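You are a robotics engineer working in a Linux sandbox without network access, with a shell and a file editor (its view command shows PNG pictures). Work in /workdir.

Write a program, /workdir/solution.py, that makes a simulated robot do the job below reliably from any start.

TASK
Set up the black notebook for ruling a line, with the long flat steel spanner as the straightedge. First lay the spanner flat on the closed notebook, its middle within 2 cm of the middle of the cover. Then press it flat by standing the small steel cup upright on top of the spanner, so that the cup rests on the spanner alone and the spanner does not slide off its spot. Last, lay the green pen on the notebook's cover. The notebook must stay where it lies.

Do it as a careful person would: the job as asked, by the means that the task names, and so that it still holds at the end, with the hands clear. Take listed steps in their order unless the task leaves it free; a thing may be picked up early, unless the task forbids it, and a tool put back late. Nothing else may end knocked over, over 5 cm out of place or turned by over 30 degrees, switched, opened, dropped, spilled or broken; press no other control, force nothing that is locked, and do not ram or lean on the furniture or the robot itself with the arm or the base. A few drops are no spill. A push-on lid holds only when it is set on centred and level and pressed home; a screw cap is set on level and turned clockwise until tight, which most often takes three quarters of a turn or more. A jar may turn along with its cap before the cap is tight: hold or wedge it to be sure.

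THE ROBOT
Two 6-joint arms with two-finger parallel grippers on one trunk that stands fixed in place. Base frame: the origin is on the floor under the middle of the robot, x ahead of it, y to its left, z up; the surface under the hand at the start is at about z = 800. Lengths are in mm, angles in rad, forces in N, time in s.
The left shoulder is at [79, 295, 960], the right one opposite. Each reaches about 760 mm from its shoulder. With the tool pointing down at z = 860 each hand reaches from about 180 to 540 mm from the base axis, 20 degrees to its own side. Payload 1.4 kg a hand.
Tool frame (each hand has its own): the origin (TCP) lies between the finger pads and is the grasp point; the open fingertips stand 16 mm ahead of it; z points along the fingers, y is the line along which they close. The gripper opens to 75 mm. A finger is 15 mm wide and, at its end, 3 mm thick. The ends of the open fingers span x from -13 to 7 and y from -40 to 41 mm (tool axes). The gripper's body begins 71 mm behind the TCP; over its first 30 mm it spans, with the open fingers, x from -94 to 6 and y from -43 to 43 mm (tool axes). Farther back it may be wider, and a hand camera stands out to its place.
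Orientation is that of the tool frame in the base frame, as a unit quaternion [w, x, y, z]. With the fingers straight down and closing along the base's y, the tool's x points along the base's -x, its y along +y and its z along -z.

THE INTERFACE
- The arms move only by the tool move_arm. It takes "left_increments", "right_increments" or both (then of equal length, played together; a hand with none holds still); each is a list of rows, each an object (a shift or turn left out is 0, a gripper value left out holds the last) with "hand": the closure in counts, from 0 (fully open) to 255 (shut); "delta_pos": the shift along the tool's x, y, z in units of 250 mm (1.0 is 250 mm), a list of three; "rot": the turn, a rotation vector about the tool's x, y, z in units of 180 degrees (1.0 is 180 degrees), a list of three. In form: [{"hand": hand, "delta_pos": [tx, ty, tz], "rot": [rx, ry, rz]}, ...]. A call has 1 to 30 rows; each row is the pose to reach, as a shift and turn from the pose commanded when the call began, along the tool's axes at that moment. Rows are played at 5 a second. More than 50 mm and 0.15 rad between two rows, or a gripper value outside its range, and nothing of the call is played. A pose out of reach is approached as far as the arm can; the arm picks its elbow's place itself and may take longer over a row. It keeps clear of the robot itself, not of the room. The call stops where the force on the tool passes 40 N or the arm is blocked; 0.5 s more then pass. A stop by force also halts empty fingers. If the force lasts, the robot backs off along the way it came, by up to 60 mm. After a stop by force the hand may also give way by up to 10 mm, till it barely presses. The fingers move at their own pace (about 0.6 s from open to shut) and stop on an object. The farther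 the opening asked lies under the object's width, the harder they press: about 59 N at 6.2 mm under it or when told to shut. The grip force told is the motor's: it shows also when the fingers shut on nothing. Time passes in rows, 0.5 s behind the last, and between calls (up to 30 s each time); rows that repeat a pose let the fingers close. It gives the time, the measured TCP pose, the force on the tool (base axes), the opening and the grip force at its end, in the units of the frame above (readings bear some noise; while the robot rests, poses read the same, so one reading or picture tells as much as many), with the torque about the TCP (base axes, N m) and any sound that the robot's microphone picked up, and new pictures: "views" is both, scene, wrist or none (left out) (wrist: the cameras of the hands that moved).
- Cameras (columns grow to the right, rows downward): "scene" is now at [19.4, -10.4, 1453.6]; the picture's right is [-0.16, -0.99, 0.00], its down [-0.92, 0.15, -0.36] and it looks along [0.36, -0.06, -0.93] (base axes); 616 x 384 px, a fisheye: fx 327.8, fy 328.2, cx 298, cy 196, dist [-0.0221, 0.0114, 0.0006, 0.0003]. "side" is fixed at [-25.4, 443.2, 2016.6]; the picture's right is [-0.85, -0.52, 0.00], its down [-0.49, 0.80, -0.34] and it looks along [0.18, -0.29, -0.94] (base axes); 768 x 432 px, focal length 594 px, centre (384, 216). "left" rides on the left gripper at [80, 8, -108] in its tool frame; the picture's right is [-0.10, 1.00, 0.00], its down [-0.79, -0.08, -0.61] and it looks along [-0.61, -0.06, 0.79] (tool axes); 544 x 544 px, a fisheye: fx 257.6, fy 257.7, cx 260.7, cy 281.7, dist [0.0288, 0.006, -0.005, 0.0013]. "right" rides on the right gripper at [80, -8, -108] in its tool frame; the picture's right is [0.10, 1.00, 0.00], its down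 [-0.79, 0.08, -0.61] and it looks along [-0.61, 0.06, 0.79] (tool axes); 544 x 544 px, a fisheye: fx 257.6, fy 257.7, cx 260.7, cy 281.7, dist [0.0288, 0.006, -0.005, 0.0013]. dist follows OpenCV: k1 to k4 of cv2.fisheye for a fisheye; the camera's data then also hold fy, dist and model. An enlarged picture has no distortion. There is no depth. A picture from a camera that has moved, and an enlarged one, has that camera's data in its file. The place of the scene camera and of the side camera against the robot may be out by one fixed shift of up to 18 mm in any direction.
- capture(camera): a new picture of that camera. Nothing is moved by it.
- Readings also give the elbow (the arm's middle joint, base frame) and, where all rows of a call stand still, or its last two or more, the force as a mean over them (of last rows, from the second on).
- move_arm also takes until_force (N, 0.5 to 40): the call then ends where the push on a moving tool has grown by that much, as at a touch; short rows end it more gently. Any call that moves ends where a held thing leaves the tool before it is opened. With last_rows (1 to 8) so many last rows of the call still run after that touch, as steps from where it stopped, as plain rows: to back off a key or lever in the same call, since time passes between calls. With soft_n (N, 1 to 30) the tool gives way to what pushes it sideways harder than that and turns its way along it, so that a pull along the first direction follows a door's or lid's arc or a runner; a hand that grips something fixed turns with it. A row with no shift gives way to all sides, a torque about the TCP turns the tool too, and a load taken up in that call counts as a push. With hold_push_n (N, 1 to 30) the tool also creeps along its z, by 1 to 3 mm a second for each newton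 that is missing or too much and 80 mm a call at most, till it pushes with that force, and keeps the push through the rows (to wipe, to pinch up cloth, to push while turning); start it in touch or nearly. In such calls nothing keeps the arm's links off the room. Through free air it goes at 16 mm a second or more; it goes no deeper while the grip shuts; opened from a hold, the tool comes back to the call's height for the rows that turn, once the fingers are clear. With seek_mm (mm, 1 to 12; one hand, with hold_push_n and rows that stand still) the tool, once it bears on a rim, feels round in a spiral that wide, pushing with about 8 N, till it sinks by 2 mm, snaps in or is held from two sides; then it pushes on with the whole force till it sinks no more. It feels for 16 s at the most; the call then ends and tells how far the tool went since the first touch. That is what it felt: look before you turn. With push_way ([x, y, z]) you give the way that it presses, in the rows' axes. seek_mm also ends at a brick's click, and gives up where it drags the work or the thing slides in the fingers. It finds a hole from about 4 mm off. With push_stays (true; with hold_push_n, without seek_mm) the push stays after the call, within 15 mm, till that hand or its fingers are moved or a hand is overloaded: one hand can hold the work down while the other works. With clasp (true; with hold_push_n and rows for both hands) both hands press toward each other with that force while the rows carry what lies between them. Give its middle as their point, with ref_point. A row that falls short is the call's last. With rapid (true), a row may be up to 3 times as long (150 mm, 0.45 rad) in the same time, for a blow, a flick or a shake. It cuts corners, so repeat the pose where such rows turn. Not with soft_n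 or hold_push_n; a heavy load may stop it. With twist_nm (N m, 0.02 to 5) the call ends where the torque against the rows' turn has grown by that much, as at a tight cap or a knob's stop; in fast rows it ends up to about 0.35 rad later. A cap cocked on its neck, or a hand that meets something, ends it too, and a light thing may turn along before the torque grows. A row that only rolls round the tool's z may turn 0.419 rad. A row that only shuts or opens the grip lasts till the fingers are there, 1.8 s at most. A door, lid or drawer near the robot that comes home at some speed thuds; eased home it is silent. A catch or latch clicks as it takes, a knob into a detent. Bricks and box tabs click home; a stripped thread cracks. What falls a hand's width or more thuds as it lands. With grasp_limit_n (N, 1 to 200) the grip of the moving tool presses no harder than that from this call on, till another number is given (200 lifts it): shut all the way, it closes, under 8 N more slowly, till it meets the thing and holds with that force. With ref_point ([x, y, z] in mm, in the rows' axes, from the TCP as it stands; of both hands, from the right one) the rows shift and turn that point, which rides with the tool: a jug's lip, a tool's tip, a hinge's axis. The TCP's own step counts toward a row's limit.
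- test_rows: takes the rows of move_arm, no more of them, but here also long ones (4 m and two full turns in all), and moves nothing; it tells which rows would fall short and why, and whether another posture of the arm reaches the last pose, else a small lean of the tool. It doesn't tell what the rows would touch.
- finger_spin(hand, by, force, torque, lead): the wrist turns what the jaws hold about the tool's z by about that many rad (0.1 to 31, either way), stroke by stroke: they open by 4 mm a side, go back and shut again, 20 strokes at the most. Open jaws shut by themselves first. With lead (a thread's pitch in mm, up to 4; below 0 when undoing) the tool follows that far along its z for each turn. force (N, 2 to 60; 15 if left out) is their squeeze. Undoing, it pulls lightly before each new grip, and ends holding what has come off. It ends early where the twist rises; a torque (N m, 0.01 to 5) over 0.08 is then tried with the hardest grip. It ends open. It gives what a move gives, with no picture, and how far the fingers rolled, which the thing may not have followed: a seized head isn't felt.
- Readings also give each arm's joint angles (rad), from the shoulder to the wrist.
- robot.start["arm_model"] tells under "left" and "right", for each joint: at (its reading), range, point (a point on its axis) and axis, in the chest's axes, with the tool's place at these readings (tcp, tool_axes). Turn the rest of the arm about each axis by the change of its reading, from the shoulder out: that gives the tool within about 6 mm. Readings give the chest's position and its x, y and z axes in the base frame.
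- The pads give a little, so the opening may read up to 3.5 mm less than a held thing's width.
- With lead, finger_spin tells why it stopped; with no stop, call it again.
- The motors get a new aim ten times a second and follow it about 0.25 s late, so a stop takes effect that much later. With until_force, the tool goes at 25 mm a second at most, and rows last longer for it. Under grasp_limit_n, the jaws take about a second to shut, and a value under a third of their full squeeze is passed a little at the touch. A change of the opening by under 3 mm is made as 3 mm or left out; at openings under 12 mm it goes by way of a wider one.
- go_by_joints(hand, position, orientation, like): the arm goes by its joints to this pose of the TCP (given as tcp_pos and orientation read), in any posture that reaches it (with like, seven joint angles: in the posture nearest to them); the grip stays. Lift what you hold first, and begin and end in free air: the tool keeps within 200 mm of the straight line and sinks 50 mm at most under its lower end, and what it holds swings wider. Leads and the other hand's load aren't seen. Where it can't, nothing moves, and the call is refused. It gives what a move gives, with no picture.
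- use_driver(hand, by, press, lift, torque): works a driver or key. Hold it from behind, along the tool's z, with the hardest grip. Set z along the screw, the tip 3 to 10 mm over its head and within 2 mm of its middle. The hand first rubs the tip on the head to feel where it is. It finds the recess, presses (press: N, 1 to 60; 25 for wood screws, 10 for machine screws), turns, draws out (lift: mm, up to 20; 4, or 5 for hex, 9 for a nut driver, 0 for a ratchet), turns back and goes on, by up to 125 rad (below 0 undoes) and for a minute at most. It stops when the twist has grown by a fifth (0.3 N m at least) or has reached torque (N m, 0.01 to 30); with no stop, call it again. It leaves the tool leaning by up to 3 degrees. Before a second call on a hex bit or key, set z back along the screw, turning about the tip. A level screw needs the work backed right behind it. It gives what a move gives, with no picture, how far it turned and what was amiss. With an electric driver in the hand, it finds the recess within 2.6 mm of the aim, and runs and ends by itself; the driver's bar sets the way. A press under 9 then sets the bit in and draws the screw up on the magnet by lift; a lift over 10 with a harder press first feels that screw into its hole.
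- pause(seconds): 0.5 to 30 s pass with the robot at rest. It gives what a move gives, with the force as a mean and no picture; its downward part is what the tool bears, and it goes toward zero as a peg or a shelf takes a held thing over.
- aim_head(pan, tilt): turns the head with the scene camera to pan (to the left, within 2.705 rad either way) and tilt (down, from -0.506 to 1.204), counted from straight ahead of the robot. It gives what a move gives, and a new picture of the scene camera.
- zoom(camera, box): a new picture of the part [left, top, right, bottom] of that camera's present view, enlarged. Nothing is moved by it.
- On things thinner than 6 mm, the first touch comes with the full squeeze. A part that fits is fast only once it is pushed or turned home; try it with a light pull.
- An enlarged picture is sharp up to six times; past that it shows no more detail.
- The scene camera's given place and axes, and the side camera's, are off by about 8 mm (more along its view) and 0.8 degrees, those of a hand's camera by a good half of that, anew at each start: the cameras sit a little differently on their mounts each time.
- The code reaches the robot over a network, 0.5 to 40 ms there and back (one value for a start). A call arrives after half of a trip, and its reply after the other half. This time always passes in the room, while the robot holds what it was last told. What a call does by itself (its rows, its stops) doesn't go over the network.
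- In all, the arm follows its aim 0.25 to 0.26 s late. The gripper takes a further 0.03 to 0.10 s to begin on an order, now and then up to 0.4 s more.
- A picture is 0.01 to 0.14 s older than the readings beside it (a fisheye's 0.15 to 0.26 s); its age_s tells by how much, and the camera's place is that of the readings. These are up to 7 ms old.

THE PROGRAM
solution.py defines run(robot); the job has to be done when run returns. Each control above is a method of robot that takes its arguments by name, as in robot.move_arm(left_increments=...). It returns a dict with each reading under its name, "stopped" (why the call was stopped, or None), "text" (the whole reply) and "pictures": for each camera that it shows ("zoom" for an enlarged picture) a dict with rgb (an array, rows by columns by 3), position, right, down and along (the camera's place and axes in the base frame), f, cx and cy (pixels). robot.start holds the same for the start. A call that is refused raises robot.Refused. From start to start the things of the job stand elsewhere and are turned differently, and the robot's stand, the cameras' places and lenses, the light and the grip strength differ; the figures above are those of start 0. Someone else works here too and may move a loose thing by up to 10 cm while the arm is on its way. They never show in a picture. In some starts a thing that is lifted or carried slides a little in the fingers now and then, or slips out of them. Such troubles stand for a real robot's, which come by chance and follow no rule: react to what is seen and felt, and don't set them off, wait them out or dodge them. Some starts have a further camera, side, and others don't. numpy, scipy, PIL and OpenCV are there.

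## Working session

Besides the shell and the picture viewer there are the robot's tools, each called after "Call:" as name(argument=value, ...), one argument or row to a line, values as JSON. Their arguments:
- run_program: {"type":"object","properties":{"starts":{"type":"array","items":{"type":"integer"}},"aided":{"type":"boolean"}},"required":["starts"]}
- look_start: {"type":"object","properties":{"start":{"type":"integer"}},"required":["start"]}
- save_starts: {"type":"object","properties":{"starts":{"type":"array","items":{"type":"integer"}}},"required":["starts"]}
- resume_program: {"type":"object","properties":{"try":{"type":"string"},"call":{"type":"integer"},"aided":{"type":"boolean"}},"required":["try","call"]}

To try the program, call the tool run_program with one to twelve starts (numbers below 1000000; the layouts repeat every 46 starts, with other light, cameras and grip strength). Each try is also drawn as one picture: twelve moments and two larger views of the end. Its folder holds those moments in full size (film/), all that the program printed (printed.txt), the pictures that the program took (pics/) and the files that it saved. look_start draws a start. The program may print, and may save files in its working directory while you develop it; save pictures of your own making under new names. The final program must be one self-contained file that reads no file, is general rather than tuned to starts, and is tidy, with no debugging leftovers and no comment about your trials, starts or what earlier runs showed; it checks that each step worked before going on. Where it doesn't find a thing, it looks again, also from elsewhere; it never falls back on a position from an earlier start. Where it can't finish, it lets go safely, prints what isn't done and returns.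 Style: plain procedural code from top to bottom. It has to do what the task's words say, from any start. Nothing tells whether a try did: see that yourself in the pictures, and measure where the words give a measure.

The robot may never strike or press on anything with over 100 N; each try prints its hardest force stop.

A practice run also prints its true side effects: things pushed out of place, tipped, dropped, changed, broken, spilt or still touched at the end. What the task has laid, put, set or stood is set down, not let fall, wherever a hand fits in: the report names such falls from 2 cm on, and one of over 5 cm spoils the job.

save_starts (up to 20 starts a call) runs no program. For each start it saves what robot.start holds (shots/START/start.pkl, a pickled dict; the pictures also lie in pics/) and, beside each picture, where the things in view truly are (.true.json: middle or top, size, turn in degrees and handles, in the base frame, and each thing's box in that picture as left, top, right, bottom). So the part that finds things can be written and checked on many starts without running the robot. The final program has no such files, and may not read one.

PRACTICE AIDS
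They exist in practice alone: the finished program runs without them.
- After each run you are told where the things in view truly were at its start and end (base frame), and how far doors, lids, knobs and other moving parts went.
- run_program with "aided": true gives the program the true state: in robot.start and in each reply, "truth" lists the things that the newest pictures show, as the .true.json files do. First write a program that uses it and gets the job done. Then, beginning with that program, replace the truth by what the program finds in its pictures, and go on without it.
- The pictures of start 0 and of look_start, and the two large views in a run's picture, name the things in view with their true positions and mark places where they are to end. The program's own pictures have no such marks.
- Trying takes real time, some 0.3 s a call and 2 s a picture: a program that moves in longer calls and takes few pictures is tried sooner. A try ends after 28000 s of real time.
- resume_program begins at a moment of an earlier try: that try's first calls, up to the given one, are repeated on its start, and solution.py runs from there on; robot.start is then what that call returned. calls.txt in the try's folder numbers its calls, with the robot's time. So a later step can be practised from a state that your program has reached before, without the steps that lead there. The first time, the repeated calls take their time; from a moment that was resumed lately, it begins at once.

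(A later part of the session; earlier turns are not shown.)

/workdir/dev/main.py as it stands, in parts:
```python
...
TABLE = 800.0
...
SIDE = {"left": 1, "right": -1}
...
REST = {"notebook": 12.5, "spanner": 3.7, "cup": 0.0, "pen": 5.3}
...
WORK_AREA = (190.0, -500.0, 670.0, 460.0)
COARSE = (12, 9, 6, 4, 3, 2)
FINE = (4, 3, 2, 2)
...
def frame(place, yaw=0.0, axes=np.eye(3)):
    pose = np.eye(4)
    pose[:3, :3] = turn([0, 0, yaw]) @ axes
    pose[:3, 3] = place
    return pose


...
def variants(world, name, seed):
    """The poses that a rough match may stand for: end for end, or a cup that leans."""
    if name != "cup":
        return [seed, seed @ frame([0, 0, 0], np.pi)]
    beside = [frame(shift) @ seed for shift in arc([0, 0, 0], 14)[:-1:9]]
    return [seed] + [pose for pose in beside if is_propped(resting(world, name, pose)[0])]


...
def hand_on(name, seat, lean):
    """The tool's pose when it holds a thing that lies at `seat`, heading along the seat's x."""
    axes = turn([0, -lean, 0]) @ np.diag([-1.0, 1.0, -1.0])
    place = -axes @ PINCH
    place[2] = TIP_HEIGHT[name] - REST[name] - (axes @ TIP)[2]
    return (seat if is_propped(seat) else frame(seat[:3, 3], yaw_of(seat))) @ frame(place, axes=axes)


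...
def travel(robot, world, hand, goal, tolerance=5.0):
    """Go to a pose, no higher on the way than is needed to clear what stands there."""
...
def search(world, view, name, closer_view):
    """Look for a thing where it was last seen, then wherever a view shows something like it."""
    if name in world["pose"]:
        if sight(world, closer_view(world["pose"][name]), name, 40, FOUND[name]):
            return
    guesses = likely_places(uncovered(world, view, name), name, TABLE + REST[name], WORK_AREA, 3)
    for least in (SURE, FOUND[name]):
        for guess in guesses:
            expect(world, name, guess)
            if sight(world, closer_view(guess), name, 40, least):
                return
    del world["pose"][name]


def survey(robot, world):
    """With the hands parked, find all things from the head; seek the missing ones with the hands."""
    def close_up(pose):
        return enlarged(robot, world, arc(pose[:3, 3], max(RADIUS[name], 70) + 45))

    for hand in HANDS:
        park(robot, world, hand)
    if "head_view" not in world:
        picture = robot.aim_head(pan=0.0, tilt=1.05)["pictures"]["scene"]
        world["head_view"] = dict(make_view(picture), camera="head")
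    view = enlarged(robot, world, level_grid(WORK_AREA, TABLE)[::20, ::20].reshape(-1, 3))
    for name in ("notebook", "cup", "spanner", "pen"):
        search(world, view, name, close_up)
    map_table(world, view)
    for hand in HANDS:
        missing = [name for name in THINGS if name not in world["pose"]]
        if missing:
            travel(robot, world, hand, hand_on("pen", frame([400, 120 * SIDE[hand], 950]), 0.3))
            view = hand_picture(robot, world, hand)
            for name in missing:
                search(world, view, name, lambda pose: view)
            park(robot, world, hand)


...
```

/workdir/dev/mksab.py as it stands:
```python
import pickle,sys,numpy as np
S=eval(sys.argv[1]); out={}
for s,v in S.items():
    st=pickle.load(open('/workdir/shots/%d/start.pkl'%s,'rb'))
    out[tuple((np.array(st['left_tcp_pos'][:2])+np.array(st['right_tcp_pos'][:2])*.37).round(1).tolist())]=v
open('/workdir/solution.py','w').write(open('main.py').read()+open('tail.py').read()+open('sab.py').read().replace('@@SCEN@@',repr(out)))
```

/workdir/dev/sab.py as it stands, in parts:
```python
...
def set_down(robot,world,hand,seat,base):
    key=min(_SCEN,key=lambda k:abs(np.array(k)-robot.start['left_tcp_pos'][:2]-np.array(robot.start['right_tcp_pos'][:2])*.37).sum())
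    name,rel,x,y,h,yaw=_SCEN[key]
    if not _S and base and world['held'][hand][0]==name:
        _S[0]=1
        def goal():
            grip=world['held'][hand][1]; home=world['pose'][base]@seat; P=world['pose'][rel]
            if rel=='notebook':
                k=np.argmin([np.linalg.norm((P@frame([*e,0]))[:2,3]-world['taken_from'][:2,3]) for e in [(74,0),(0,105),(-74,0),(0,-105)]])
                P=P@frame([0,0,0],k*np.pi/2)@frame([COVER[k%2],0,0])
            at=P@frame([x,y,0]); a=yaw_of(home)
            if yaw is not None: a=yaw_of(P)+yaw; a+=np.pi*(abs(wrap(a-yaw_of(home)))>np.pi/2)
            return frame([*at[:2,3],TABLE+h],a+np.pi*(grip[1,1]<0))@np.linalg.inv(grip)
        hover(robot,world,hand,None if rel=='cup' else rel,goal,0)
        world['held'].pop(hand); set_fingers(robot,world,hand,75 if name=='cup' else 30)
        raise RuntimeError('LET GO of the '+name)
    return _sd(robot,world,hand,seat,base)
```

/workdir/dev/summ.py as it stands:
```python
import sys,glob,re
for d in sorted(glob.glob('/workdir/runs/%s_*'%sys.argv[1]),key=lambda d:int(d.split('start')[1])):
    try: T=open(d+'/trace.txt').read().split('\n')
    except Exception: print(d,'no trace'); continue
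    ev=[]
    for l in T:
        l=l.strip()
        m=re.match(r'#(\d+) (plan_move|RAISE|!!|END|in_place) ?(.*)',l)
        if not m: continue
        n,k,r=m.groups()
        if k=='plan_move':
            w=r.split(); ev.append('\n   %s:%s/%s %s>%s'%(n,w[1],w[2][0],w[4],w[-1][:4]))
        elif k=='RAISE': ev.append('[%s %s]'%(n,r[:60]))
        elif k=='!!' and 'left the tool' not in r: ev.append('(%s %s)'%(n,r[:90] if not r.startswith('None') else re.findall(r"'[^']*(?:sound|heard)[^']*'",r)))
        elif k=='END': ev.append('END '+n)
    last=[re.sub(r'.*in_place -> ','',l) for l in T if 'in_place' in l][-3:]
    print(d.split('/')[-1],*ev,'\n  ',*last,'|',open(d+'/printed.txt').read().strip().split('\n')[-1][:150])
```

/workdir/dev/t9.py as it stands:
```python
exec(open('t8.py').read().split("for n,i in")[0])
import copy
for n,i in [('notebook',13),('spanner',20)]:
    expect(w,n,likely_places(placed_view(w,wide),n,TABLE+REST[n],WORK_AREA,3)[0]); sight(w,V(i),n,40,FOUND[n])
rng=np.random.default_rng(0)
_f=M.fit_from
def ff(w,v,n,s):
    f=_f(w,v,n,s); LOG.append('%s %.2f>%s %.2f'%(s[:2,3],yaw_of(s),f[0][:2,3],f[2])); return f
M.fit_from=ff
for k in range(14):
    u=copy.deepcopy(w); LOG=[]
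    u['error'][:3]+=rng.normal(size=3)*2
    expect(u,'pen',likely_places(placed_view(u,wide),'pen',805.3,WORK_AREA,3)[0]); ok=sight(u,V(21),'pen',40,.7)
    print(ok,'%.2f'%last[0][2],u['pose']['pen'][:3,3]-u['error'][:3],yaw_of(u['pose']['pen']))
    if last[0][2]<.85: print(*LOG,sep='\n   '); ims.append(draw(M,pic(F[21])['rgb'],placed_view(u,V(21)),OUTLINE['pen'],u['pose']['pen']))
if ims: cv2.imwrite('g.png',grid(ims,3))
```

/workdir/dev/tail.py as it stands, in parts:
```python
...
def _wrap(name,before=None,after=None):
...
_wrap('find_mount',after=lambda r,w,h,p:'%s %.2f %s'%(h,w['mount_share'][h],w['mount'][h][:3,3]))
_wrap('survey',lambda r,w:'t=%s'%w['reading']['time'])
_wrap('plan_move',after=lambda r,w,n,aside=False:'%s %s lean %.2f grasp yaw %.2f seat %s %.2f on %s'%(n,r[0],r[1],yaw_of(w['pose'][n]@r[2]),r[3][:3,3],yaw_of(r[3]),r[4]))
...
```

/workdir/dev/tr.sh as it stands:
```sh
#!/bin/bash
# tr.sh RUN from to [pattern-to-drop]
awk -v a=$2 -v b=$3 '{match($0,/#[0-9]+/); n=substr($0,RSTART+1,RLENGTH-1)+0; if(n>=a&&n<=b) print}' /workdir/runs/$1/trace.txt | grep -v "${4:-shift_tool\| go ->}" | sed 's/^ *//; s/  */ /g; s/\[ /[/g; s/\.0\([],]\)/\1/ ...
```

```bash
cd /workdir/dev; python - <<'E'
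s=open('main.py').read()
def rep(a,b):
    global s
    assert s.count(a)==1,(s.count(a),a); s=s.replace(a,b)
rep('''    """The poses that a rough match may stand for: end for end, or a cup that leans."""
    if name != "cup":
        return [seed, seed @ frame([0, 0, 0], np.pi)]
''','''    """What a rough match may stand for: a thing end for end, a pen's shadow, a cup that leans."""
    if name != "cup":
        return [seed @ frame([0, aside, 0], yaw) for yaw in (0, np.pi)
                for aside in ((0, -4, 4) if name == "pen" else (0,))]
''')
rep('''TABLE + REST[name], WORK_AREA, 3)''','''TABLE + REST[name], WORK_AREA, 5)''')
open('main.py','w').write(s)
E
python t9.py | grep -v "^ \|^\["; python bench.py 009 010 011 012
```

```text
True 0.94 [ 420.4 -214.7  805.9] -2.9525190219990467
True 0.94 [ 420.1 -214.6  806.4] -2.952941600424013
True 0.94 [ 418.9 -214.1  808.5] -2.954235428917501
True 0.94 [ 419.7 -214.4  807.1] -2.952558065062888
True 0.94 [ 418.1 -213.6  809.6] -2.95372640834539
True 0.94 [ 419.3 -214.2  807.8] -2.9532495314581424
True 0.84 [ 424.9 -211.5  807.3] -2.9526980222893893
True 0.94 [ 420.1 -214.7  806.4] -2.9531757073704243
True 0.94 [ 418.8 -214.1  808.6] -2.954060061357309
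True 0.94 [ 419.9 -214.6  806.7] -2.953219524701803
True 0.94 [ 419.5 -214.3  807.5] -2.952876628728128
True 0.94 [ 420.1 -214.7  806.4] -2.9529936804700974
True 0.94 [ 420.3 -214.7  805.6] -2.952528143897334
True 0.94 [ 421.1 -215.   804.1] -2.9513400335306863
notebook [0.72 0.73 0.8  0.83] seed rank>0: 19 []
spanner [0.88 0.89 0.91 0.99] seed rank>0: 0 []
cup [0.85 0.86 0.87 0.93] seed rank>0: 10 []
pen [0.75 0.83 0.85 0.97] seed rank>0: 0 [('009_start1', array([0.86, 0.86, 0.86, 0.75])), ('010_start3', array([0.84, 0.93, 0.92, 0.93])), ('010_start8', array([1.  , 1.  , 0.83, 0.9 ])), ('010_start39', array([0.94, 0.99, 0.88, 0.99])), ('012_start3', array([0.93, 0.83, 0.92, 0.93]))]
100.72363901138306
```

```bash
cd /workdir/dev; python - <<'E'
s=open('sab.py').read()
s=s.replace("if not _S and base and","if _S.get(0,0)<2 and base and").replace("        _S[0]=1\n","        _S[0]=_S.get(0,0)+1\n").replace("        world['held'].pop(hand);","        _S[0]=2; world['held'].pop(hand);")
open('sab.py','w').write(s)
E
grep -o "_SCEN={.*" ../runs/012_start3/solution.py; python mksab.py "{3:('cup','notebook',10,0,55,None),4:('spanner','notebook',25,0,40,0.6),5:('pen','notebook',20,30,45,0.7),10:('cup','notebook',15,20,40,None),17:('spanner','notebook',10,0,40,-0.8),22:('cup','spanner',20,22,40,None)}"
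```

```text
_SCEN={(394.0, -41.2): ('cup', 'notebook', 6, 0, 55, None), (420.8, 73.1): ('cup', 'spanner', 5, 10, 45, None), (407.9, 94.6): ('spanner', 'notebook', 15, 0, 45, 0.3), (375.5, 2.8): ('pen', 'notebook', 10, 0, 45, 0.3), (414.7, 60.8): ('pen', 'cup', 0, 10, 80, None), (376.5, -19.5): ('spanner', 'cup', 0, 12, 62, None)}
```

Call:
run_program(
  starts=[3,4,5,10,17,22],
  aided=true,
)

```text
start 3: the program ran to its end; ended at 250 s after 272 calls; force stops 0; side effects: none; picture: runs/013_start3/film.png
truly, at the start (base frame, mm): spanner middle [385.0, -115.0, 804.0], turned 0.0 degrees; log book middle [419.0, 134.0, 806.0], turned -161.0 degrees; steel sample cup middle [456.0, -54.0, 820.0], turned -66.0 degrees; pen middle [413.0, -215.0, 805.0], turned -170.0 degrees; sponge middle [606.0, -149.0, 816.0]; jar lid middle [595.0, 25.0, 859.0], turned -90.0 degrees; cup drawer middle [387.0, 44.0, 662.0], slid to 0.0 (shut 0.0, open 400.0); jar lid middle [595.0, 110.0, 859.0], turned -90.0 degrees; limestone jar middle [595.0, 25.0, 831.0], turned -90.0 degrees; iron ore jar middle [595.0, 110.0, 831.0], turned -90.0 degrees; vial cap middle [581.0, 202.0, 865.0], turned -90.0 degrees; oven door middle [636.0, -371.0, 1144.0], turned to 0.0 degrees (shut 0.0, open 110.0); rejected sample vial middle [581.0, 202.0, 835.0], turned -90.0 degrees; vial cap middle [581.0, 244.0, 865.0], turned -90.0 degrees; sample spoon middle [630.0, -65.0, 807.0], turned 0.0 degrees; dosed sample vial middle [581.0, 244.0, 835.0], turned -90.0 degrees
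truly, at the end (base frame, mm): spanner middle [429.0, 136.0, 817.0], turned -70.0 degrees; log book middle [419.0, 134.0, 806.0], turned -161.0 degrees; steel sample cup middle [429.0, 136.0, 839.0], turned -106.0 degrees; pen middle [376.0, 86.0, 818.0], turned -71.0 degrees; grams dial middle [529.0, 578.0, 860.0], turned to 0.0 degrees (shut 0.0, open 100.0); doser dial middle [529.0, 642.0, 860.0], turned to 0.0 degrees (shut 0.0, open 135.0); vial drawer middle [387.0, 546.0, 662.0], slid to 0.0 (shut 0.0, open 400.0); emergency stop button middle [610.0, 430.0, 874.0], slid to 0.0 (shut 0.0, open 8.0); vial cap middle [581.0, 328.0, 865.0], turned -90.0 degrees; vial cap middle [581.0, 286.0, 865.0], turned -90.0 degrees; oven switch middle [641.0, -543.0, 1083.0], turned to 0.0 degrees (shut 0.0, open 60.0); sample vial middle [581.0, 286.0, 835.0], turned -90.0 degrees; oven temperature dial middle [641.0, -543.0, 1149.0], turned to 0.0 degrees (shut 0.0, open 270.0); vial cap middle [581.0, 244.0, 865.0], turned -90.0 degrees; oven door middle [636.0, -371.0, 1144.0], turned to 0.0 degrees (shut 0.0, open 110.0); blank vial middle [623.0, 328.0, 835.0], turned -90.0 degrees
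truly, parts that move: cup drawer slides from 0 (shut) to 400 (open) mm: 0 at the start, 0 to 0 on the way, 0 at the end; oven door turns from 0 (shut) to 110 (open) degrees: 0 at the start, 0 to 0 on the way, 0 at the end; front mixer button slides from 0 (shut) to 4 (open) mm: -0 at the start, -0 to -0 on the way, -0 at the end; dose button slides from 0 (shut) to 4 (open) mm: -0 at the start, -0 to -0 on the way, -0 at the end; rear mixer button slides from 0 (shut) to 4 (open) mm: -0 at the start, -0 to -0 on the way, -0 at the end; grams dial turns from 0 (shut) to 100 (open) degrees: 0 at the start, 0 to 0 on the way, 0 at the end; doser dial turns from 0 (shut) to 135 (open) degrees: 0 at the start, 0 to 0 on the way, 0 at the end; vial drawer slides from 0 (shut) to 400 (open) mm: 0 at the start, 0 to 0 on the way, 0 at the end
LET GO of the cup
The job is done.

start 4: the program ran to its end; ended at 335 s after 349 calls; force stops 0; side effects: none; picture: runs/013_start4/film.png
truly, at the start (base frame, mm): spanner middle [373.0, -84.0, 804.0], turned 0.0 degrees; log book middle [384.0, 228.0, 806.0], turned -12.0 degrees; steel sample cup middle [463.0, 52.0, 820.0], turned -120.0 degrees; pen middle [459.0, -238.0, 805.0], turned 112.0 degrees; jar lid middle [541.0, 75.0, 859.0], turned -90.0 degrees; jar lid middle [541.0, 160.0, 859.0], turned -90.0 degrees; limestone jar middle [541.0, 75.0, 831.0], turned -90.0 degrees; iron ore jar middle [541.0, 160.0, 831.0], turned -90.0 degrees; vial cap middle [527.0, 252.0, 865.0], turned -90.0 degrees; rejected sample vial middle [527.0, 252.0, 835.0], turned -90.0 degrees; cup drawer middle [387.0, 94.0, 662.0], slid to 0.0 (shut 0.0, open 400.0); vial cap middle [527.0, 294.0, 865.0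], turned -90.0 degrees; dosed sample vial middle [527.0, 294.0, 835.0], turned -90.0 degrees; sponge middle [556.0, -100.0, 816.0]; vial cap middle [527.0, 336.0, 865.0], turned -90.0 degrees; sample spoon middle [576.0, -15.0, 807.0], turned 0.0 degrees
truly, at the end (base frame, mm): spanner middle [389.0, 226.0, 817.0], turned 78.0 degrees; log book middle [384.0, 228.0, 806.0], turned -12.0 degrees; steel sample cup middle [392.0, 227.0, 839.0], turned -15.0 degrees; pen middle [323.0, 203.0, 818.0], turned -102.0 degrees; rear mixer button middle [529.0, 476.0, 856.0], slid to -0.0 (shut 0.0, open 4.0); front mixer button middle [529.0, 524.0, 856.0], slid to -0.0 (shut 0.0, open 4.0); vial cap middle [527.0, 378.0, 865.0], turned -90.0 degrees; dose button middle [529.0, 572.0, 856.0], slid to -0.0 (shut 0.0, open 4.0); sample vial middle [527.0, 378.0, 835.0], turned -90.0 degrees; vial cap middle [527.0, 336.0, 865.0], turned -90.0 degrees; grams dial middle [529.0, 628.0, 860.0], turned to 0.0 degrees (shut 0.0, open 100.0); sample vial middle [527.0, 336.0, 835.0], turned -90.0 degrees; vial cap middle [527.0, 294.0, 865.0], turned -90.0 degrees; blank vial middle [569.0, 378.0, 835.0], turned -90.0 degrees; dosed sample vial middle [527.0, 294.0, 835.0], turned -90.0 degrees; emergency stop button middle [610.0, 480.0, 874.0], slid to 0.0 (shut 0.0, open 8.0)
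truly, parts that move: cup drawer slides from 0 (shut) to 400 (open) mm: 0 at the start, 0 to 0 on the way, 0 at the end; rear mixer button slides from 0 (shut) to 4 (open) mm: -0 at the start, -0 to -0 on the way, -0 at the end; front mixer button slides from 0 (shut) to 4 (open) mm: -0 at the start, -0 to -0 on the way, -0 at the end; dose button slides from 0 (shut) to 4 (open) mm: -0 at the start, -0 to -0 on the way, -0 at the end; grams dial turns from 0 (shut) to 100 (open) degrees: 0 at the start, 0 to 0 on the way, 0 at the end; bench scale tare button slides from 0 (shut) to 2 (open) mm: -0 at the start, -0 to -0 on the way, -0 at the end; oven switch turns from 0 (shut) to 60 (open) degrees: 0 at the start, 0 to 0 on the way, 0 at the end; emergency stop button slides from 0 (shut) to 8 (open) mm: 0 at the start, 0 to 0 on the way, 0 at the end
the left arm does not reach far enough
the left arm does not reach far enough
The job is done.

start 5: the program ran to its end; ended at 341 s after 360 calls; force stops 0; side effects: none; picture: runs/013_start5/film.png
truly, at the start (base frame, mm): spanner middle [358.0, -31.0, 804.0], turned 0.0 degrees; log book middle [332.0, 253.0, 806.0], turned 10.0 degrees; steel sample cup middle [427.0, 25.0, 820.0], turned 2.0 degrees; pen middle [342.0, -202.0, 805.0], turned 144.0 degrees; jar lid middle [543.0, 125.0, 859.0], turned -90.0 degrees; jar lid middle [543.0, 210.0, 859.0], turned -90.0 degrees; limestone jar middle [543.0, 125.0, 831.0], turned -90.0 degrees; iron ore jar middle [543.0, 210.0, 831.0], turned -90.0 degrees; vial cap middle [529.0, 302.0, 865.0], turned -90.0 degrees; rejected sample vial middle [529.0, 302.0, 835.0], turned -90.0 degrees; vial cap middle [529.0, 344.0, 865.0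], turned -90.0 degrees; dosed sample vial middle [529.0, 344.0, 835.0], turned -90.0 degrees; sponge middle [558.0, -50.0, 816.0]; cup drawer middle [437.0, 144.0, 662.0], slid to 0.0 (shut 0.0, open 400.0); vial cap middle [529.0, 386.0, 865.0], turned -90.0 degrees; sample spoon middle [578.0, 35.0, 807.0], turned 0.0 degrees
truly, at the end (base frame, mm): spanner middle [337.0, 255.0, 817.0], turned -80.0 degrees; log book middle [331.0, 253.0, 806.0], turned 10.0 degrees; steel sample cup middle [336.0, 253.0, 839.0], turned -79.0 degrees; pen middle [277.0, 273.0, 819.0], turned 100.0 degrees; vial cap middle [529.0, 428.0, 865.0], turned -90.0 degrees; vial cap middle [529.0, 386.0, 865.0], turned -90.0 degrees; sample vial middle [529.0, 428.0, 835.0], turned -90.0 degrees; vial cap middle [529.0, 344.0, 865.0], turned -90.0 degrees; sample vial middle [529.0, 386.0, 835.0], turned -90.0 degrees; dosed sample vial middle [529.0, 344.0, 835.0], turned -90.0 degrees; vial cap middle [529.0, 302.0, 865.0], turned -90.0 degrees; rear mixer button middle [579.0, 526.0, 856.0], slid to -0.0 (shut 0.0, open 4.0); blank vial middle [571.0, 428.0, 835.0], turned -90.0 degrees; small vial rack middle [550.0, 365.0, 821.0], turned -90.0 degrees; rejected sample vial middle [529.0, 302.0, 835.0], turned -90.0 degrees; front mixer button middle [579.0, 574.0, 856.0], slid to -0.0 (shut 0.0, open 4.0)
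truly, parts that move: cup drawer slides from 0 (shut) to 400 (open) mm: 0 at the start, 0 to 0 on the way, 0 at the end; rear mixer button slides from 0 (shut) to 4 (open) mm: -0 at the start, -0 to -0 on the way, -0 at the end; bench scale tare button slides from 0 (shut) to 2 (open) mm: -0 at the start, -0 to -0 on the way, -0 at the end; record drawer slides from 0 (shut) to 400 (open) mm: 0 at the start, 0 to 0 on the way, 0 at the end; front mixer button slides from 0 (shut) to 4 (open) mm: -0 at the start, -0 to -0 on the way, -0 at the end; oven door turns from 0 (shut) to 110 (open) degrees: 0 at the start, 0 to 0 on the way, 0 at the end; oven switch turns from 0 (shut) to 60 (open) degrees: 0 at the start, 0 to 0 on the way, 0 at the end; flux cupboard door turns from 0 (shut) to 110 (open) degrees: 0 at the start, 0 to 0 on the way, 0 at the end
the spanner slipped out of the fingers
the right arm does not reach far enough
LET GO of the pen
The job is done.

start 10: the program ran to its end; ended at 326 s after 359 calls; force stops 0; side effects: none; picture: runs/013_start10/film.png
truly, at the start (base frame, mm): spanner middle [435.0, -213.0, 804.0], turned 0.0 degrees; log book middle [334.0, 143.0, 806.0], turned -105.0 degrees; steel sample cup middle [457.0, -24.0, 820.0], turned 162.0 degrees; pen middle [402.0, -348.0, 805.0], turned 101.0 degrees; jar lid middle [572.0, 25.0, 859.0], turned -90.0 degrees; jar lid middle [572.0, 110.0, 859.0], turned -90.0 degrees; limestone jar middle [572.0, 25.0, 831.0], turned -90.0 degrees; oven door middle [636.0, -371.0, 1144.0], turned to 0.0 degrees (shut 0.0, open 110.0); cup drawer middle [387.0, 44.0, 662.0], slid to 0.0 (shut 0.0, open 400.0); iron ore jar middle [572.0, 110.0, 831.0],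 turned -90.0 degrees; vial cap middle [558.0, 202.0, 865.0], turned -90.0 degrees; sponge middle [587.0, -150.0, 816.0]; rejected sample vial middle [558.0, 202.0, 835.0], turned -90.0 degrees; vial cap middle [558.0, 244.0, 865.0], turned -90.0 degrees; dosed sample vial middle [558.0, 244.0, 835.0], turned -90.0 degrees; oven switch middle [641.0, -543.0, 1083.0], turned to 0.0 degrees (shut 0.0, open 60.0)
truly, at the end (base frame, mm): spanner middle [331.0, 137.0, 817.0], turned -14.0 degrees; log book middle [334.0, 143.0, 806.0], turned -105.0 degrees; steel sample cup middle [330.0, 135.0, 839.0], turned -150.0 degrees; pen middle [318.0, 203.0, 817.0], turned 165.0 degrees; front mixer button middle [529.0, 474.0, 856.0], slid to -0.0 (shut 0.0, open 4.0); dose button middle [529.0, 522.0, 856.0], slid to -0.0 (shut 0.0, open 4.0); rear mixer button middle [529.0, 426.0, 856.0], slid to -0.0 (shut 0.0, open 4.0); grams dial middle [529.0, 578.0, 860.0], turned to 0.0 degrees (shut 0.0, open 100.0); doser dial middle [529.0, 642.0, 860.0], turned to 0.0 degrees (shut 0.0, open 135.0); vial drawer middle [387.0, 546.0, 662.0], slid to 0.0 (shut 0.0, open 400.0); vial cap middle [558.0, 328.0, 865.0], turned -90.0 degrees; sample vial middle [558.0, 328.0, 835.0], turned -90.0 degrees; emergency stop button middle [610.0, 430.0, 874.0], slid to 0.0 (shut 0.0, open 8.0); extraction switch middle [529.0, 710.0, 860.0], turned to 60.0 degrees (shut 0.0, open 60.0); vial cap middle [558.0, 286.0, 865.0], turned -90.0 degrees; oven switch middle [641.0, -543.0, 1083.0], turned to 0.0 degrees (shut 0.0, open 60.0)
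truly, parts that move: oven door turns from 0 (shut) to 110 (open) degrees: 0 at the start, 0 to 0 on the way, 0 at the end; cup drawer slides from 0 (shut) to 400 (open) mm: 0 at the start, 0 to 0 on the way, 0 at the end; oven switch turns from 0 (shut) to 60 (open) degrees: 0 at the start, 0 to 0 on the way, 0 at the end; front mixer button slides from 0 (shut) to 4 (open) mm: -0 at the start, -0 to -0 on the way, -0 at the end; dose button slides from 0 (shut) to 4 (open) mm: -0 at the start, -0 to -0 on the way, -0 at the end; rear mixer button slides from 0 (shut) to 4 (open) mm: -0 at the start, -0 to -0 on the way, -0 at the end; grams dial turns from 0 (shut) to 100 (open) degrees: 0 at the start, 0 to 0 on the way, 0 at the end; doser dial turns from 0 (shut) to 135 (open) degrees: 0 at the start, 0 to 0 on the way, 0 at the end
the cup slipped out of the fingers
LET GO of the cup
The job is done.

start 17: the program ran to its end; ended at 310 s after 310 calls; force stops 0; side effects: none; picture: runs/013_start17/film.png
truly, at the start (base frame, mm): spanner middle [358.0, -98.0, 804.0], turned 0.0 degrees; log book middle [399.0, 307.0, 806.0], turned 15.0 degrees; steel sample cup middle [516.0, 20.0, 820.0], turned -104.0 degrees; pen middle [484.0, -184.0, 805.0], turned -97.0 degrees; cup drawer middle [437.0, 144.0, 662.0], slid to 0.0 (shut 0.0, open 400.0); jar lid middle [644.0, 125.0, 859.0], turned -90.0 degrees; jar lid middle [644.0, 210.0, 859.0], turned -90.0 degrees; limestone jar middle [644.0, 125.0, 831.0], turned -90.0 degrees; iron ore jar middle [644.0, 210.0, 831.0], turned -90.0 degrees; vial cap middle [630.0, 302.0, 865.0], turned -90.0 degrees; sponge middle [658.0, -50.0, 816.0]; rejected sample vial middle [630.0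, 302.0, 835.0], turned -90.0 degrees; vial cap middle [630.0, 344.0, 865.0], turned -90.0 degrees; dosed sample vial middle [630.0, 344.0, 835.0], turned -90.0 degrees; oven door middle [686.0, -271.0, 1144.0], turned to 0.0 degrees (shut 0.0, open 110.0); vial cap middle [630.0, 386.0, 865.0], turned -90.0 degrees
truly, at the end (base frame, mm): spanner middle [403.0, 308.0, 817.0], turned 106.0 degrees; log book middle [399.0, 307.0, 806.0], turned 15.0 degrees; steel sample cup middle [405.0, 310.0, 839.0], turned -140.0 degrees; pen middle [342.0, 312.0, 818.0], turned -75.0 degrees; rear mixer button middle [579.0, 526.0, 856.0], slid to -0.0 (shut 0.0, open 4.0); front mixer button middle [579.0, 574.0, 856.0], slid to -0.0 (shut 0.0, open 4.0); dose button middle [579.0, 622.0, 856.0], slid to -0.0 (shut 0.0, open 4.0); vial cap middle [630.0, 428.0, 865.0], turned -90.0 degrees; grams dial middle [579.0, 678.0, 860.0], turned to 0.0 degrees (shut 0.0, open 100.0); vial cap middle [630.0, 386.0, 865.0], turned -90.0 degrees; sample vial middle [630.0, 428.0, 835.0], turned -90.0 degrees; vial drawer middle [437.0, 646.0, 662.0], slid to 0.0 (shut 0.0, open 400.0); vial cap middle [630.0, 344.0, 865.0], turned -90.0 degrees; sample vial middle [630.0, 386.0, 835.0], turned -90.0 degrees; emergency stop button middle [660.0, 530.0, 874.0], slid to 0.0 (shut 0.0, open 8.0); dosed sample vial middle [630.0, 344.0, 835.0], turned -90.0 degrees
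truly, parts that move: cup drawer slides from 0 (shut) to 400 (open) mm: 0 at the start, 0 to 0 on the way, 0 at the end; oven door turns from 0 (shut) to 110 (open) degrees: 0 at the start, 0 to 0 on the way, 0 at the end; rear mixer button slides from 0 (shut) to 4 (open) mm: -0 at the start, -0 to -0 on the way, -0 at the end; front mixer button slides from 0 (shut) to 4 (open) mm: -0 at the start, -0 to -0 on the way, -0 at the end; dose button slides from 0 (shut) to 4 (open) mm: -0 at the start, -0 to -0 on the way, -0 at the end; grams dial turns from 0 (shut) to 100 (open) degrees: 0 at the start, 0 to 0 on the way, 0 at the end; vial drawer slides from 0 (shut) to 400 (open) mm: 0 at the start, 0 to 0 on the way, 0 at the end; emergency stop button slides from 0 (shut) to 8 (open) mm: 0 at the start, 0 to 0 on the way, 0 at the end
LET GO of the spanner
The job is done.

start 22: the program ran to its end; ended at 242 s after 236 calls; force stops 0; side effects: none; picture: runs/013_start22/film.png
truly, at the start (base frame, mm): spanner middle [435.0, -79.0, 804.0], turned 0.0 degrees; log book middle [359.0, 232.0, 806.0], turned 166.0 degrees; steel sample cup middle [508.0, -10.0, 820.0], turned -121.0 degrees; pen middle [399.0, -177.0, 805.0], turned 143.0 degrees; sponge middle [658.0, -100.0, 816.0]; cup drawer middle [437.0, 94.0, 662.0], slid to 0.0 (shut 0.0, open 400.0); jar lid middle [643.0, 75.0, 859.0], turned -90.0 degrees; limestone jar middle [643.0, 75.0, 831.0], turned -90.0 degrees; jar lid middle [643.0, 160.0, 859.0], turned -90.0 degrees; vial cap middle [629.0, 252.0, 865.0], turned -90.0 degrees; iron ore jar middle [643.0, 160.0, 831.0], turned -90.0 degrees; oven door middle [686.0, -321.0, 1144.0], turned to 0.0 degrees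 (shut 0.0, open 110.0); sample spoon middle [678.0, -15.0, 807.0], turned 0.0 degrees; rejected sample vial middle [629.0, 252.0, 835.0], turned -90.0 degrees; vial cap middle [629.0, 294.0, 865.0], turned -90.0 degrees
truly, at the end (base frame, mm): spanner middle [362.0, 230.0, 817.0], turned -105.0 degrees; log book middle [359.0, 232.0, 806.0], turned 166.0 degrees; steel sample cup middle [363.0, 230.0, 839.0], turned 66.0 degrees; pen middle [297.0, 215.0, 818.0], turned -104.0 degrees; grams dial middle [579.0, 628.0, 860.0], turned to 0.0 degrees (shut 0.0, open 100.0); vial drawer middle [437.0, 596.0, 662.0], slid to 0.0 (shut 0.0, open 400.0); vial cap middle [629.0, 378.0, 865.0], turned -90.0 degrees; doser dial middle [579.0, 692.0, 860.0], turned to 0.0 degrees (shut 0.0, open 135.0); sample vial middle [629.0, 378.0, 835.0], turned -90.0 degrees; vial cap middle [629.0, 336.0, 865.0], turned -90.0 degrees; emergency stop button middle [660.0, 480.0, 874.0], slid to 0.0 (shut 0.0, open 8.0); sample vial middle [629.0, 336.0, 835.0], turned -90.0 degrees; oven switch middle [691.0, -493.0, 1083.0], turned to 0.0 degrees (shut 0.0, open 60.0); vial cap middle [629.0, 294.0, 865.0], turned -90.0 degrees; extraction switch middle [579.0, 760.0, 860.0], turned to 60.0 degrees (shut 0.0, open 60.0); dosed sample vial middle [629.0, 294.0, 835.0], turned -90.0 degrees
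truly, parts that move: cup drawer slides from 0 (shut) to 400 (open) mm: 0 at the start, 0 to 0 on the way, 0 at the end; oven door turns from 0 (shut) to 110 (open) degrees: 0 at the start, 0 to 0 on the way, 0 at the end; rear mixer button slides from 0 (shut) to 4 (open) mm: -0 at the start, -0 to -0 on the way, -0 at the end; front mixer button slides from 0 (shut) to 4 (open) mm: -0 at the start, -0 to -0 on the way, -0 at the end; dose button slides from 0 (shut) to 4 (open) mm: -0 at the start, -0 to -0 on the way, -0 at the end; grams dial turns from 0 (shut) to 100 (open) degrees: 0 at the start, 0 to 0 on the way, 0 at the end; vial drawer slides from 0 (shut) to 400 (open) mm: 0 at the start, 0 to 0 on the way, 0 at the end; doser dial turns from 0 (shut) to 135 (open) degrees: 0 at the start, 0 to 0 on the way, 0 at the end
LET GO of the cup
The job is done.
```

```bash
cd /workdir/dev; python summ.py 013; for r in 3 10 17 5 22; do echo == $r; grep -n "sight -> head" ../runs/013_start$r/trace.txt | grep -v "tilt [0-3]$" | sed 's/  */ /g' | cut -c1-150; done; ./tr.sh 013_start17 45 110 | grep -v "notebook\| pen \| cup "
```

```text
013_start3 
   8:spanner/l 0.35>note 
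   66:cup/l 0.35>span 
   106:cup/l 0.55>span 
   215:pen/r 0.35>note END 272 
   spanner True [-12.2   1.4   3.2] cup True [-0.4  0.4  2.9] pen True [51.7 31.4  5. ] | The job is done.
013_start4 
   7:spanner/l 0.25>note 
   71:spanner/l 0.15>note 
   140:spanner/l 0.25>note 
   201:cup/l 0.15>span 
   270:pen/r 0.45>note END 349 
   spanner True [ 3.  -0.8  3.3] cup True [ 0.6 -0.9  3.4] pen True [-56.5 -35.6   4.7] | The job is done.
013_start5 
   8:spanner/l 0.15>note [36 the spanner slipped out of the fingers] 
   48:spanner/l 0.15>note 
   113:cup/l 0.15>span 
   181:pen/r 0.45>note 
   250:pen/l 0.45>note 
   300:pen/l 0.15>note END 360 
   spanner True [1.5 0.9 3.4] cup True [0.8 0.3 2.8] pen True [-53.1  29.    4.7] | The job is done.
013_start10 
   13:spanner/r 0.35>note 
   76:cup/l 0.25>span [108 the cup slipped out of the fingers] 
   120:cup/l 0.15>span 
   170:cup/l 0.55>span 
   233:pen/r 0.15>None 
   295:pen/l 0.15>note END 359 
   spanner True [ 4.6 -1.4  2.9] cup True [-1.4 -1.   3.2] pen True [-55.5 -29.8   4.6] | The job is done.
013_start17 
   8:spanner/l 0.35>note 
   59:spanner/l 0.15>note 
   120:cup/l 0.35>span 
   180:pen/r 0.15>None 
   246:pen/l 0.15>note END 310 
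   spanner True [1.6 1.1 3.3] cup True [ 0.4 -1.   3. ] pen True [-56.8  20.3   4.9] | The job is done.
013_start22 
   8:spanner/l 0.35>note 
   69:cup/l 0.35>span 
   113:cup/l 0.15>span 
   174:pen/r 0.45>note END 236 
   spanner True [-6.5  1.7  3.1] cup True [-0.4 -0.7  3.9] pen True [52.6 29.8  5. ] | The job is done.
== 3
136: #104 sight -> head cup 0.97 [453.2 21.9 807.8 19.7 7.1] err[-2.3 2.2 0.5] truth[458.0, 13.0, 826.0] yaw -91.0 tilt 21
== 10
188: #165 sight -> head cup MISS [578. 214. 800. 0. 0.] err[121. 88. -7.] truth[457.0, 126.0, 827.0] yaw -151.0 tilt 24
189: #166 sight -> head cup MISS [544. 108. 800. 0. 0.] err[ 87. -18. -7.] truth[457.0, 126.0, 827.0] yaw -151.0 tilt 24
190: #167 sight -> head cup MISS [558. 28. 800. 0. 0.] err[101. -98. -7.] truth[457.0, 126.0, 827.0] yaw -151.0 tilt 24
191: #168 sight -> head cup 0.91 [447.1 129.7 810.2 5.7 23. ] err[-2. 1.8 1.5] truth[457.0, 126.0, 827.0] yaw -151.0 tilt 24
352: #295 sight -> head pen 1.00 [337.2 -60.5 805.3 0. 0.1] err[2.2 0.5 1.3] truth[335.0, -61.0, 804.0] yaw 180.0 tilt 36
435: #359 sight -> head pen 0.95 [318.2 202.1 817.7 0.1 0.5] err[ 0.2 -0.9 0.7] truth[318.0, 203.0, 817.0] yaw 165.0 tilt 54
== 17
68: #58 sight -> head spanner 0.99 [440.2 195.4 813.9 5. -1.9] err[4.2 1.6 0.8] truth[437.0, 193.0, 813.0] yaw -130.0 tilt 8
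== 5
352: #300 sight -> head pen 1.00 [355.7 124. 805.3 0. 0.1] err[-10.3 5. 0.3] truth[366.0, 119.0, 805.0] yaw 169.0 tilt 179
430: #360 sight -> head pen 0.96 [262.5 277. 817.6 -0.7 -0.1] err[-14.5 4. -1.4] truth[277.0, 273.0, 819.0] yaw 100.0 tilt 144
== 22
297: #236 sight -> head pen 0.96 [284.5 213.7 817.7 -0.2 0. ] err[-12.5 -1.3 -0.3] truth[297.0, 215.0, 818.0] yaw -104.0 tilt 18
#46 find_grip -> True 0.92 pos[2.4 0.2 15. ] up[-20.5 0. -53.5] w 12.7 err[2.3 5.3 -3. ] truth[436, 195, 842] tilt 1
#46 look -> held rel [-0.5 0.1 57.3 3.4 -117.6 26.8]
#47 set_fingers -> 30: 29.6 0.1N
#47 get_clear left
#48 set_fingers -> 44: 43.6 0.1N
#53 get_clear right
#53 survey t=58.2
#58 sight -> head spanner 0.99 [440.2 195.4 813.9 5. -1.9] err[4.2 1.6 0.8] truth[437, 193, 813] yaw -130.0 tilt 8
#59 pick_up spanner
#60 set_fingers -> 75: 74.6 0.0N
#62 sight -> left spanner 1.00 [440.4 195.6 813.9 4.8 -2.1] err[4.4 1.7 0.9] truth[437, 193, 813] yaw -130.0 tilt 8
#63 set_fingers -> 36: 35.9 0.0N
#66 sight -> left spanner 0.99 [440.1 195.8 813.7 4.8 -1.9] err[4.1 1.9 0.7] truth[437, 193, 813] yaw -130.0 tilt 8
#78 lower -> True floor -4 miss[0.6 -0.9 -0.2 -0. -0. 0.1] F[1.3 -0.5 3.8] t=83.3
#79 sight -> left spanner 0.97 [440.2 195.9 813.5 4.8 -1.9] err[4.2 2. 0.4] truth[437, 193, 813] yaw -130.0 tilt 8
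#80 set_fingers -> 0: 12.7 35.0N
#88 find_grip -> True 1.00 pos[-1.2 0.5 11.6] up[-8.6 0. -56.6] w 12.7 err[5.4 2.3 1.1] truth[436, 193, 837] tilt 8
#92 find_grip -> True 0.98 pos[-1.7 0.6 11.4] up[-8.7 0. -56.6] w 12.7 err[3.6 6.7 1.7] truth[404, 305, 841] tilt 5
#92 look -> held rel [0.1 0.3 57.3 2.6 -2.4 29.1]
#106 lower -> True floor -30 miss[-1.1 -0. 1.1 0. 0.3 0.2] F[-2.4 -1. -0.7] t=112.9
#107 find_grip -> True 0.93 pos[-1.3 0.6 11.3] up[-9.5 0. -56.5] w 12.7 err[3.7 4. 0.7] truth[403, 308, 817] tilt 3
#107 look -> held rel [0. -1.2 57.3 3.2 1.3 4.4]
#107 release left
#108 set_fingers -> 20: 19.6 0.0N
#109 set_fingers -> 34: 33.5 0.1N
```

```bash
cd /workdir/dev; ./tr.sh 013_start3 106 210 | grep -v "left notebook\|left pen"
```

```text
#106 sight -> head pen 0.93 [415.6 -214. 805.3 -0. 0.1] err[2.6 1. 0.3] truth[413, -215, 805] yaw -170.0 tilt 0
#106 in_place -> spanner True [-12.1 1.4 3.3]
#106 plan_move -> cup left lean 0.55 grasp yaw -0.96 seat [0. 0. 2.] -0.00 on spanner
#106 pick_up cup
#107 set_fingers -> 75: 74.8 0.0N
#109 sight -> left cup 0.95 [453.2 21.9 807.8 19.7 6.9] err[-2.4 2.2 0.5] truth[458, 13, 826] yaw -91.0 tilt 21
#109 sight -> left spanner 1.00 [424.9 137.3 816. -0.5 -0.5] err[-1.9 1.8 -1. ] truth[428, 136, 817] yaw -70.0 tilt 1
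#110 set_fingers -> 75: 74.8 0.1N
#112 sight -> left cup 0.93 [453.1 21.8 807.8 19.6 6.9] err[-2.5 2.1 0.5] truth[458, 13, 826] yaw -91.0 tilt 21
#112 sight -> left spanner 1.00 [424.8 137.3 816. -0.5 -0.5] err[-2. 1.7 -1. ] truth[428, 136, 817] yaw -70.0 tilt 1
#125 lower -> False floor 0 miss[-1. 0.7 0.7 0. -0.2 -0.1] F[2.3 -1.8 1.8] t=122.0
#126 sight -> left cup 0.79 [453.2 21.7 807.7 19.6 6.8] err[-2.4 2.1 0.4] truth[458, 13, 826] yaw -91.0 tilt 21
#126 sight -> left spanner 1.00 [424.7 137.2 815.8 -0.6 -0.5] err[-2. 1.7 -1.2] truth[428, 136, 817] yaw -70.0 tilt 1
#127 set_fingers -> 0: 47.0 34.9N
#135 find_grip -> True 0.86 pos[10.5 0. 34.6] up[-26.7 0. -50.7] w 47.0 err[-1.9 1.5 0.4] truth[457, 13, 850] tilt 21
#135 sight -> left spanner 1.00 [424.6 137.1 815.9 -0.5 -0.5] err[-2.2 1.6 -1.1] truth[428, 136, 817] yaw -70.0 tilt 1
#135 set_down spanner
#139 find_grip -> True 0.77 pos[10.2 0.1 35. ] up[-26.2 0. -51. ] w 47.0 err[-2.2 4.7 -1.6] truth[426, 131, 867] tilt 4
#139 sight -> left spanner 0.99 [424.7 137.2 815.9 -0.5 -0.5] err[-2.1 1.7 -1.1] truth[428, 136, 817] yaw -70.0 tilt 1
#139 look -> held rel [-0.5 0.1 57.3 3.3 -2.9 30.3]
#147 lower -> False floor 14 miss[0.4 0.3 12.6 0.2 0. -0. ] F[-0.4 0.6 0.3] t=141.4
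#148 find_grip -> True 0.87 pos[10.2 0.2 35.1] up[-26.1 0.1 -51. ] w 47.0 err[-3.5 1.5 -1.7] truth[429, 137, 852] tilt 5
#148 sight -> left spanner 0.98 [424.7 137.2 816. -0.4 -0.4] err[-2.1 1.6 -0.9] truth[428, 136, 817] yaw -70.0 tilt 1
#148 look -> held rel [0.6 0.2 57.3 -0.8 1.5 14.8]
#150 lower -> False floor 6 miss[-0.4 1.8 4.6 0.1 -0.1 0.1] F[3.4 -0.5 0.7] t=144.0
#151 find_grip -> True 0.87 pos[10.2 0.2 35. ] up[-26.1 0.2 -51. ] w 47.0 err[-3.1 1.8 -1.8] truth[427, 137, 844] tilt 5
#151 sight -> left spanner 1.00 [424.6 137.1 816.1 -0.3 -0.4] err[-2.1 1.6 -0.9] truth[428, 136, 817] yaw -70.0 tilt 1
#151 look -> held rel [0.5 0.2 57.3 -2.2 0.3 6.9]
#154 lower -> False floor 0 miss[2.1 1.3 1.3 -0.2 -0.7 0.2] F[-5.4 1.5 0.8] t=147.3
#155 find_grip -> True 0.84 pos[10.2 0.2 35.1] up[-26.3 0.2 -50.9] w 47.0 err[-3.3 1.1 -1. ] truth[430, 136, 840] tilt 4
#155 sight -> left spanner 0.98 [424.6 137.1 816.1 -0.3 -0.4] err[-2.2 1.5 -0.9] truth[428, 136, 817] yaw -70.0 tilt 1
#155 look -> held rel [0.2 -0.5 57.3 0.2 3.1 3.7]
#170 lower -> False floor 14 miss[0.2 1.2 13. -0. -0.1 0.1] F[0.1 -1.1 1.7] t=159.2
#171 find_grip -> True 0.83 pos[10.2 0.1 35. ] up[-26.2 0.3 -51. ] w 47.0 err[-3. 2.5 -0.5] truth[427, 134, 851] tilt 5
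#171 sight -> left spanner 0.99 [424.6 137.1 816. -0.3 -0.4] err[-2.2 1.5 -0.9] truth[428, 136, 817] yaw -70.0 tilt 1
#171 look -> held rel [0.4 0.4 57.3 0.4 -0.8 14.5]
#174 lower -> False floor 6 miss[-0.7 -0.5 3.4 -0. 0.1 0.2] F[4.5 -0.6 -1.3] t=162.7
#175 find_grip -> True 0.84 pos[10.4 0.1 34.7] up[-26.2 0.3 -51. ] w 47.0 err[-3.4 1.8 -0.3] truth[427, 135, 841] tilt 5
#175 sight -> left spanner 0.97 [424.5 137. 816. -0.3 -0.4] err[-2.3 1.5 -1. ] truth[428, 136, 817] yaw -70.0 tilt 1
#175 look -> held rel [0.5 0.4 57.3 -0.5 -0.4 5.1]
#178 lower -> False floor 0 miss[3. -0.5 1.3 -0.2 -0.6 0.2] F[-1.3 0.5 3.1] t=165.9
#179 find_grip -> True 0.85 pos[10.2 0.2 35. ] up[-26.1 0.3 -51. ] w 47.0 err[-3.4 1.5 -1. ] truth[431, 134, 840] tilt 4
#179 sight -> left spanner 0.98 [424.5 137. 816. -0.3 -0.4] err[-3.3 1.4 -1. ] truth[429, 136, 817] yaw -70.0 tilt 1
#179 look -> held rel [-0.1 -0.2 57.3 2.7 2.6 3.3]
#194 lower -> False floor 14 miss[0.3 0.2 14.3 -0. 0.2 0.1] F[-0.6 0.2 0.1] t=177.9
#195 find_grip -> True 0.83 pos[10.1 0.1 35. ] up[-26.1 0.3 -51. ] w 47.0 err[-2.4 2.1 -1. ] truth[427, 135, 853] tilt 5
#195 sight -> left spanner 1.00 [424.4 137. 816. -0.3 -0.4] err[-3.4 1.4 -1. ] truth[429, 136, 817] yaw -70.0 tilt 1
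#195 look -> held rel [0.5 0.5 57.3 0.4 -0.3 15.8]
#198 lower -> False floor 6 miss[-0.1 0.7 5.3 0.2 0.4 -0. ] F[-5.4 1.5 -0.3] t=181.1
#199 find_grip -> True 0.87 pos[10.2 0.1 35. ] up[-26. 0.4 -51.1] w 47.0 err[-3. 1.5 -1. ] truth[427, 136, 844] tilt 5
#199 sight -> left spanner 1.00 [424.4 137. 816. -0.3 -0.5] err[-3.4 1.4 -1. ] truth[429, 136, 817] yaw -70.0 tilt 1
#199 look -> held rel [0.7 0.6 57.3 -0.6 -0.3 6.8]
#201 lower -> False floor 0 miss[0.5 -0.5 1.4 -0.2 -0.2 0. ] F[1.1 -0.2 1.6] t=183.7
#202 find_grip -> True 0.85 pos[10.1 0.1 35. ] up[-26.1 0.4 -51. ] w 47.0 err[-3.1 1.5 -0.4] truth[428, 135, 840] tilt 5
#202 sight -> left spanner 1.00 [424.4 137. 816. -0.4 -0.4] err[-3.4 1.4 -1. ] truth[429, 136, 817] yaw -70.0 tilt 1
#202 look -> held rel [0.4 0.1 57.3 0.5 0.8 3.3]
#202 release left
#203 set_fingers -> 54: 54.0 0.2N
#204 set_fingers -> 75: 75.0 0.1N
#209 survey t=190.6
```

```bash
cd /workdir/dev; python - <<'E'
s=open('main.py').read()
def rep(a,b):
    global s
    assert s.count(a)==1,(s.count(a),a); s=s.replace(a,b)
rep('''TABLE + REST[name], WORK_AREA, 5)''','''TABLE + REST[name], WORK_AREA, 7)''')
rep('''def survey(robot, world):''','''def survey(robot, world, lookout):''')
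rep('''            travel(robot, world, hand, hand_on("pen", frame([400, 120 * SIDE[hand], 950]), 0.3))
''','''            spot = frame([lookout[0], lookout[1] * SIDE[hand], TABLE + 150])
            travel(robot, world, hand, hand_on("pen", spot, 0.3))
''')
rep('''            survey(robot, world)
''','''            survey(robot, world, LOOKOUTS[attempt % len(LOOKOUTS)])
''')
rep('''COARSE = (12''','''LOOKOUTS = ((400, 120), (350, 270), (330, 30))
COARSE = (12''')
open('main.py','w').write(s)
t=open('tail.py').read().replace("_wrap('survey',lambda r,w:","_wrap('survey',lambda r,w,l:"); open('tail.py','w').write(t)
E
awk 'length>100{print FILENAME":"FNR": "length": "$0}' main.py; python -m pyflakes main.py 2>&1 | head; python -m pycodestyle --max-line-length=100 main.py 2>&1 | head -3
```

```text
main.py:123: 102:     """Edge samples along a line: place, direction, sign (+1: brighter to the left), picture layer."""
main.py:190: 101:                   trace([21 * along + 5.2 * flank, 53 * along + 4.6 * flank, 70 * along + flank], 3)]
main.py:263: 102:     """For each sample: its normal in the picture, the way to the edge there, and that edge's step."""
main.py:276: 102:     peaks = np.where(step[:, 1:-1] >= np.maximum(step[:, 2:], step[:, :-2]), step[:, 1:-1], 0).clip(0)
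main.py:288: 102:         slope = ((project(view, points + np.eye(3)) - project(view, points)) * normal[:, None]).sum(2)
main.py:330: 107:         normals = np.arctan2(edges[:, 4], edges[:, 3]) + yaw + np.where(edges[:, 6] < 0, -1, 1) * np.pi / 2
main.py:366: 102:     """The joint readings at which the tool truly has this pose, and how far they are from a limit."""
main.py:692: 101:     return (seat if is_propped(seat) else frame(seat[:3, 3], yaw_of(seat))) @ frame(place, axes=axes)
main.py:697: 106:     return [frame([0, 0, 0], yaw) for yaw in np.arange(0, 2 * np.pi, np.pi / (9 if name == "cup" else 1))]
main.py:703: 101:     The spanner lies a little off the middle, away from the arms, to leave the hand room for the pen.
main.py:825: 104:         way = way_between(world, hand, read_pose(world, hand), end, 20 if hand in world["held"] else 32)
main.py:948: 101:     """With the hands parked, find all things from the head; seek the missing ones with the hands."""
main.py:975: 102:     """Hold the tool over goal(), following the thing `base` till it shows in the same place twice."""
main.py:994: 104:     travel(robot, world, hand, frame([-45 * np.cos(bearing), -45 * np.sin(bearing), 125]) @ planned, 10)
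main.py:1016: 108:     world["held"][hand] = name, frame(grip[:3, 3] * [1, 0, 1], axes=np.c_[np.cross(across, up), across, up])
main.py:1029: 102:     hover(robot, world, hand, base, goal, 26 + (0 if base else 2 * height_doubt(world, hand, goal())))
main.py:1081: 101:     return (abs(ends) < COVER).all() and (name == "pen" or np.linalg.norm(pose[:2, 3] - MIDDLE) < 14)
python3.13: No module named pyflakes
python3.13: No module named pycodestyle
```

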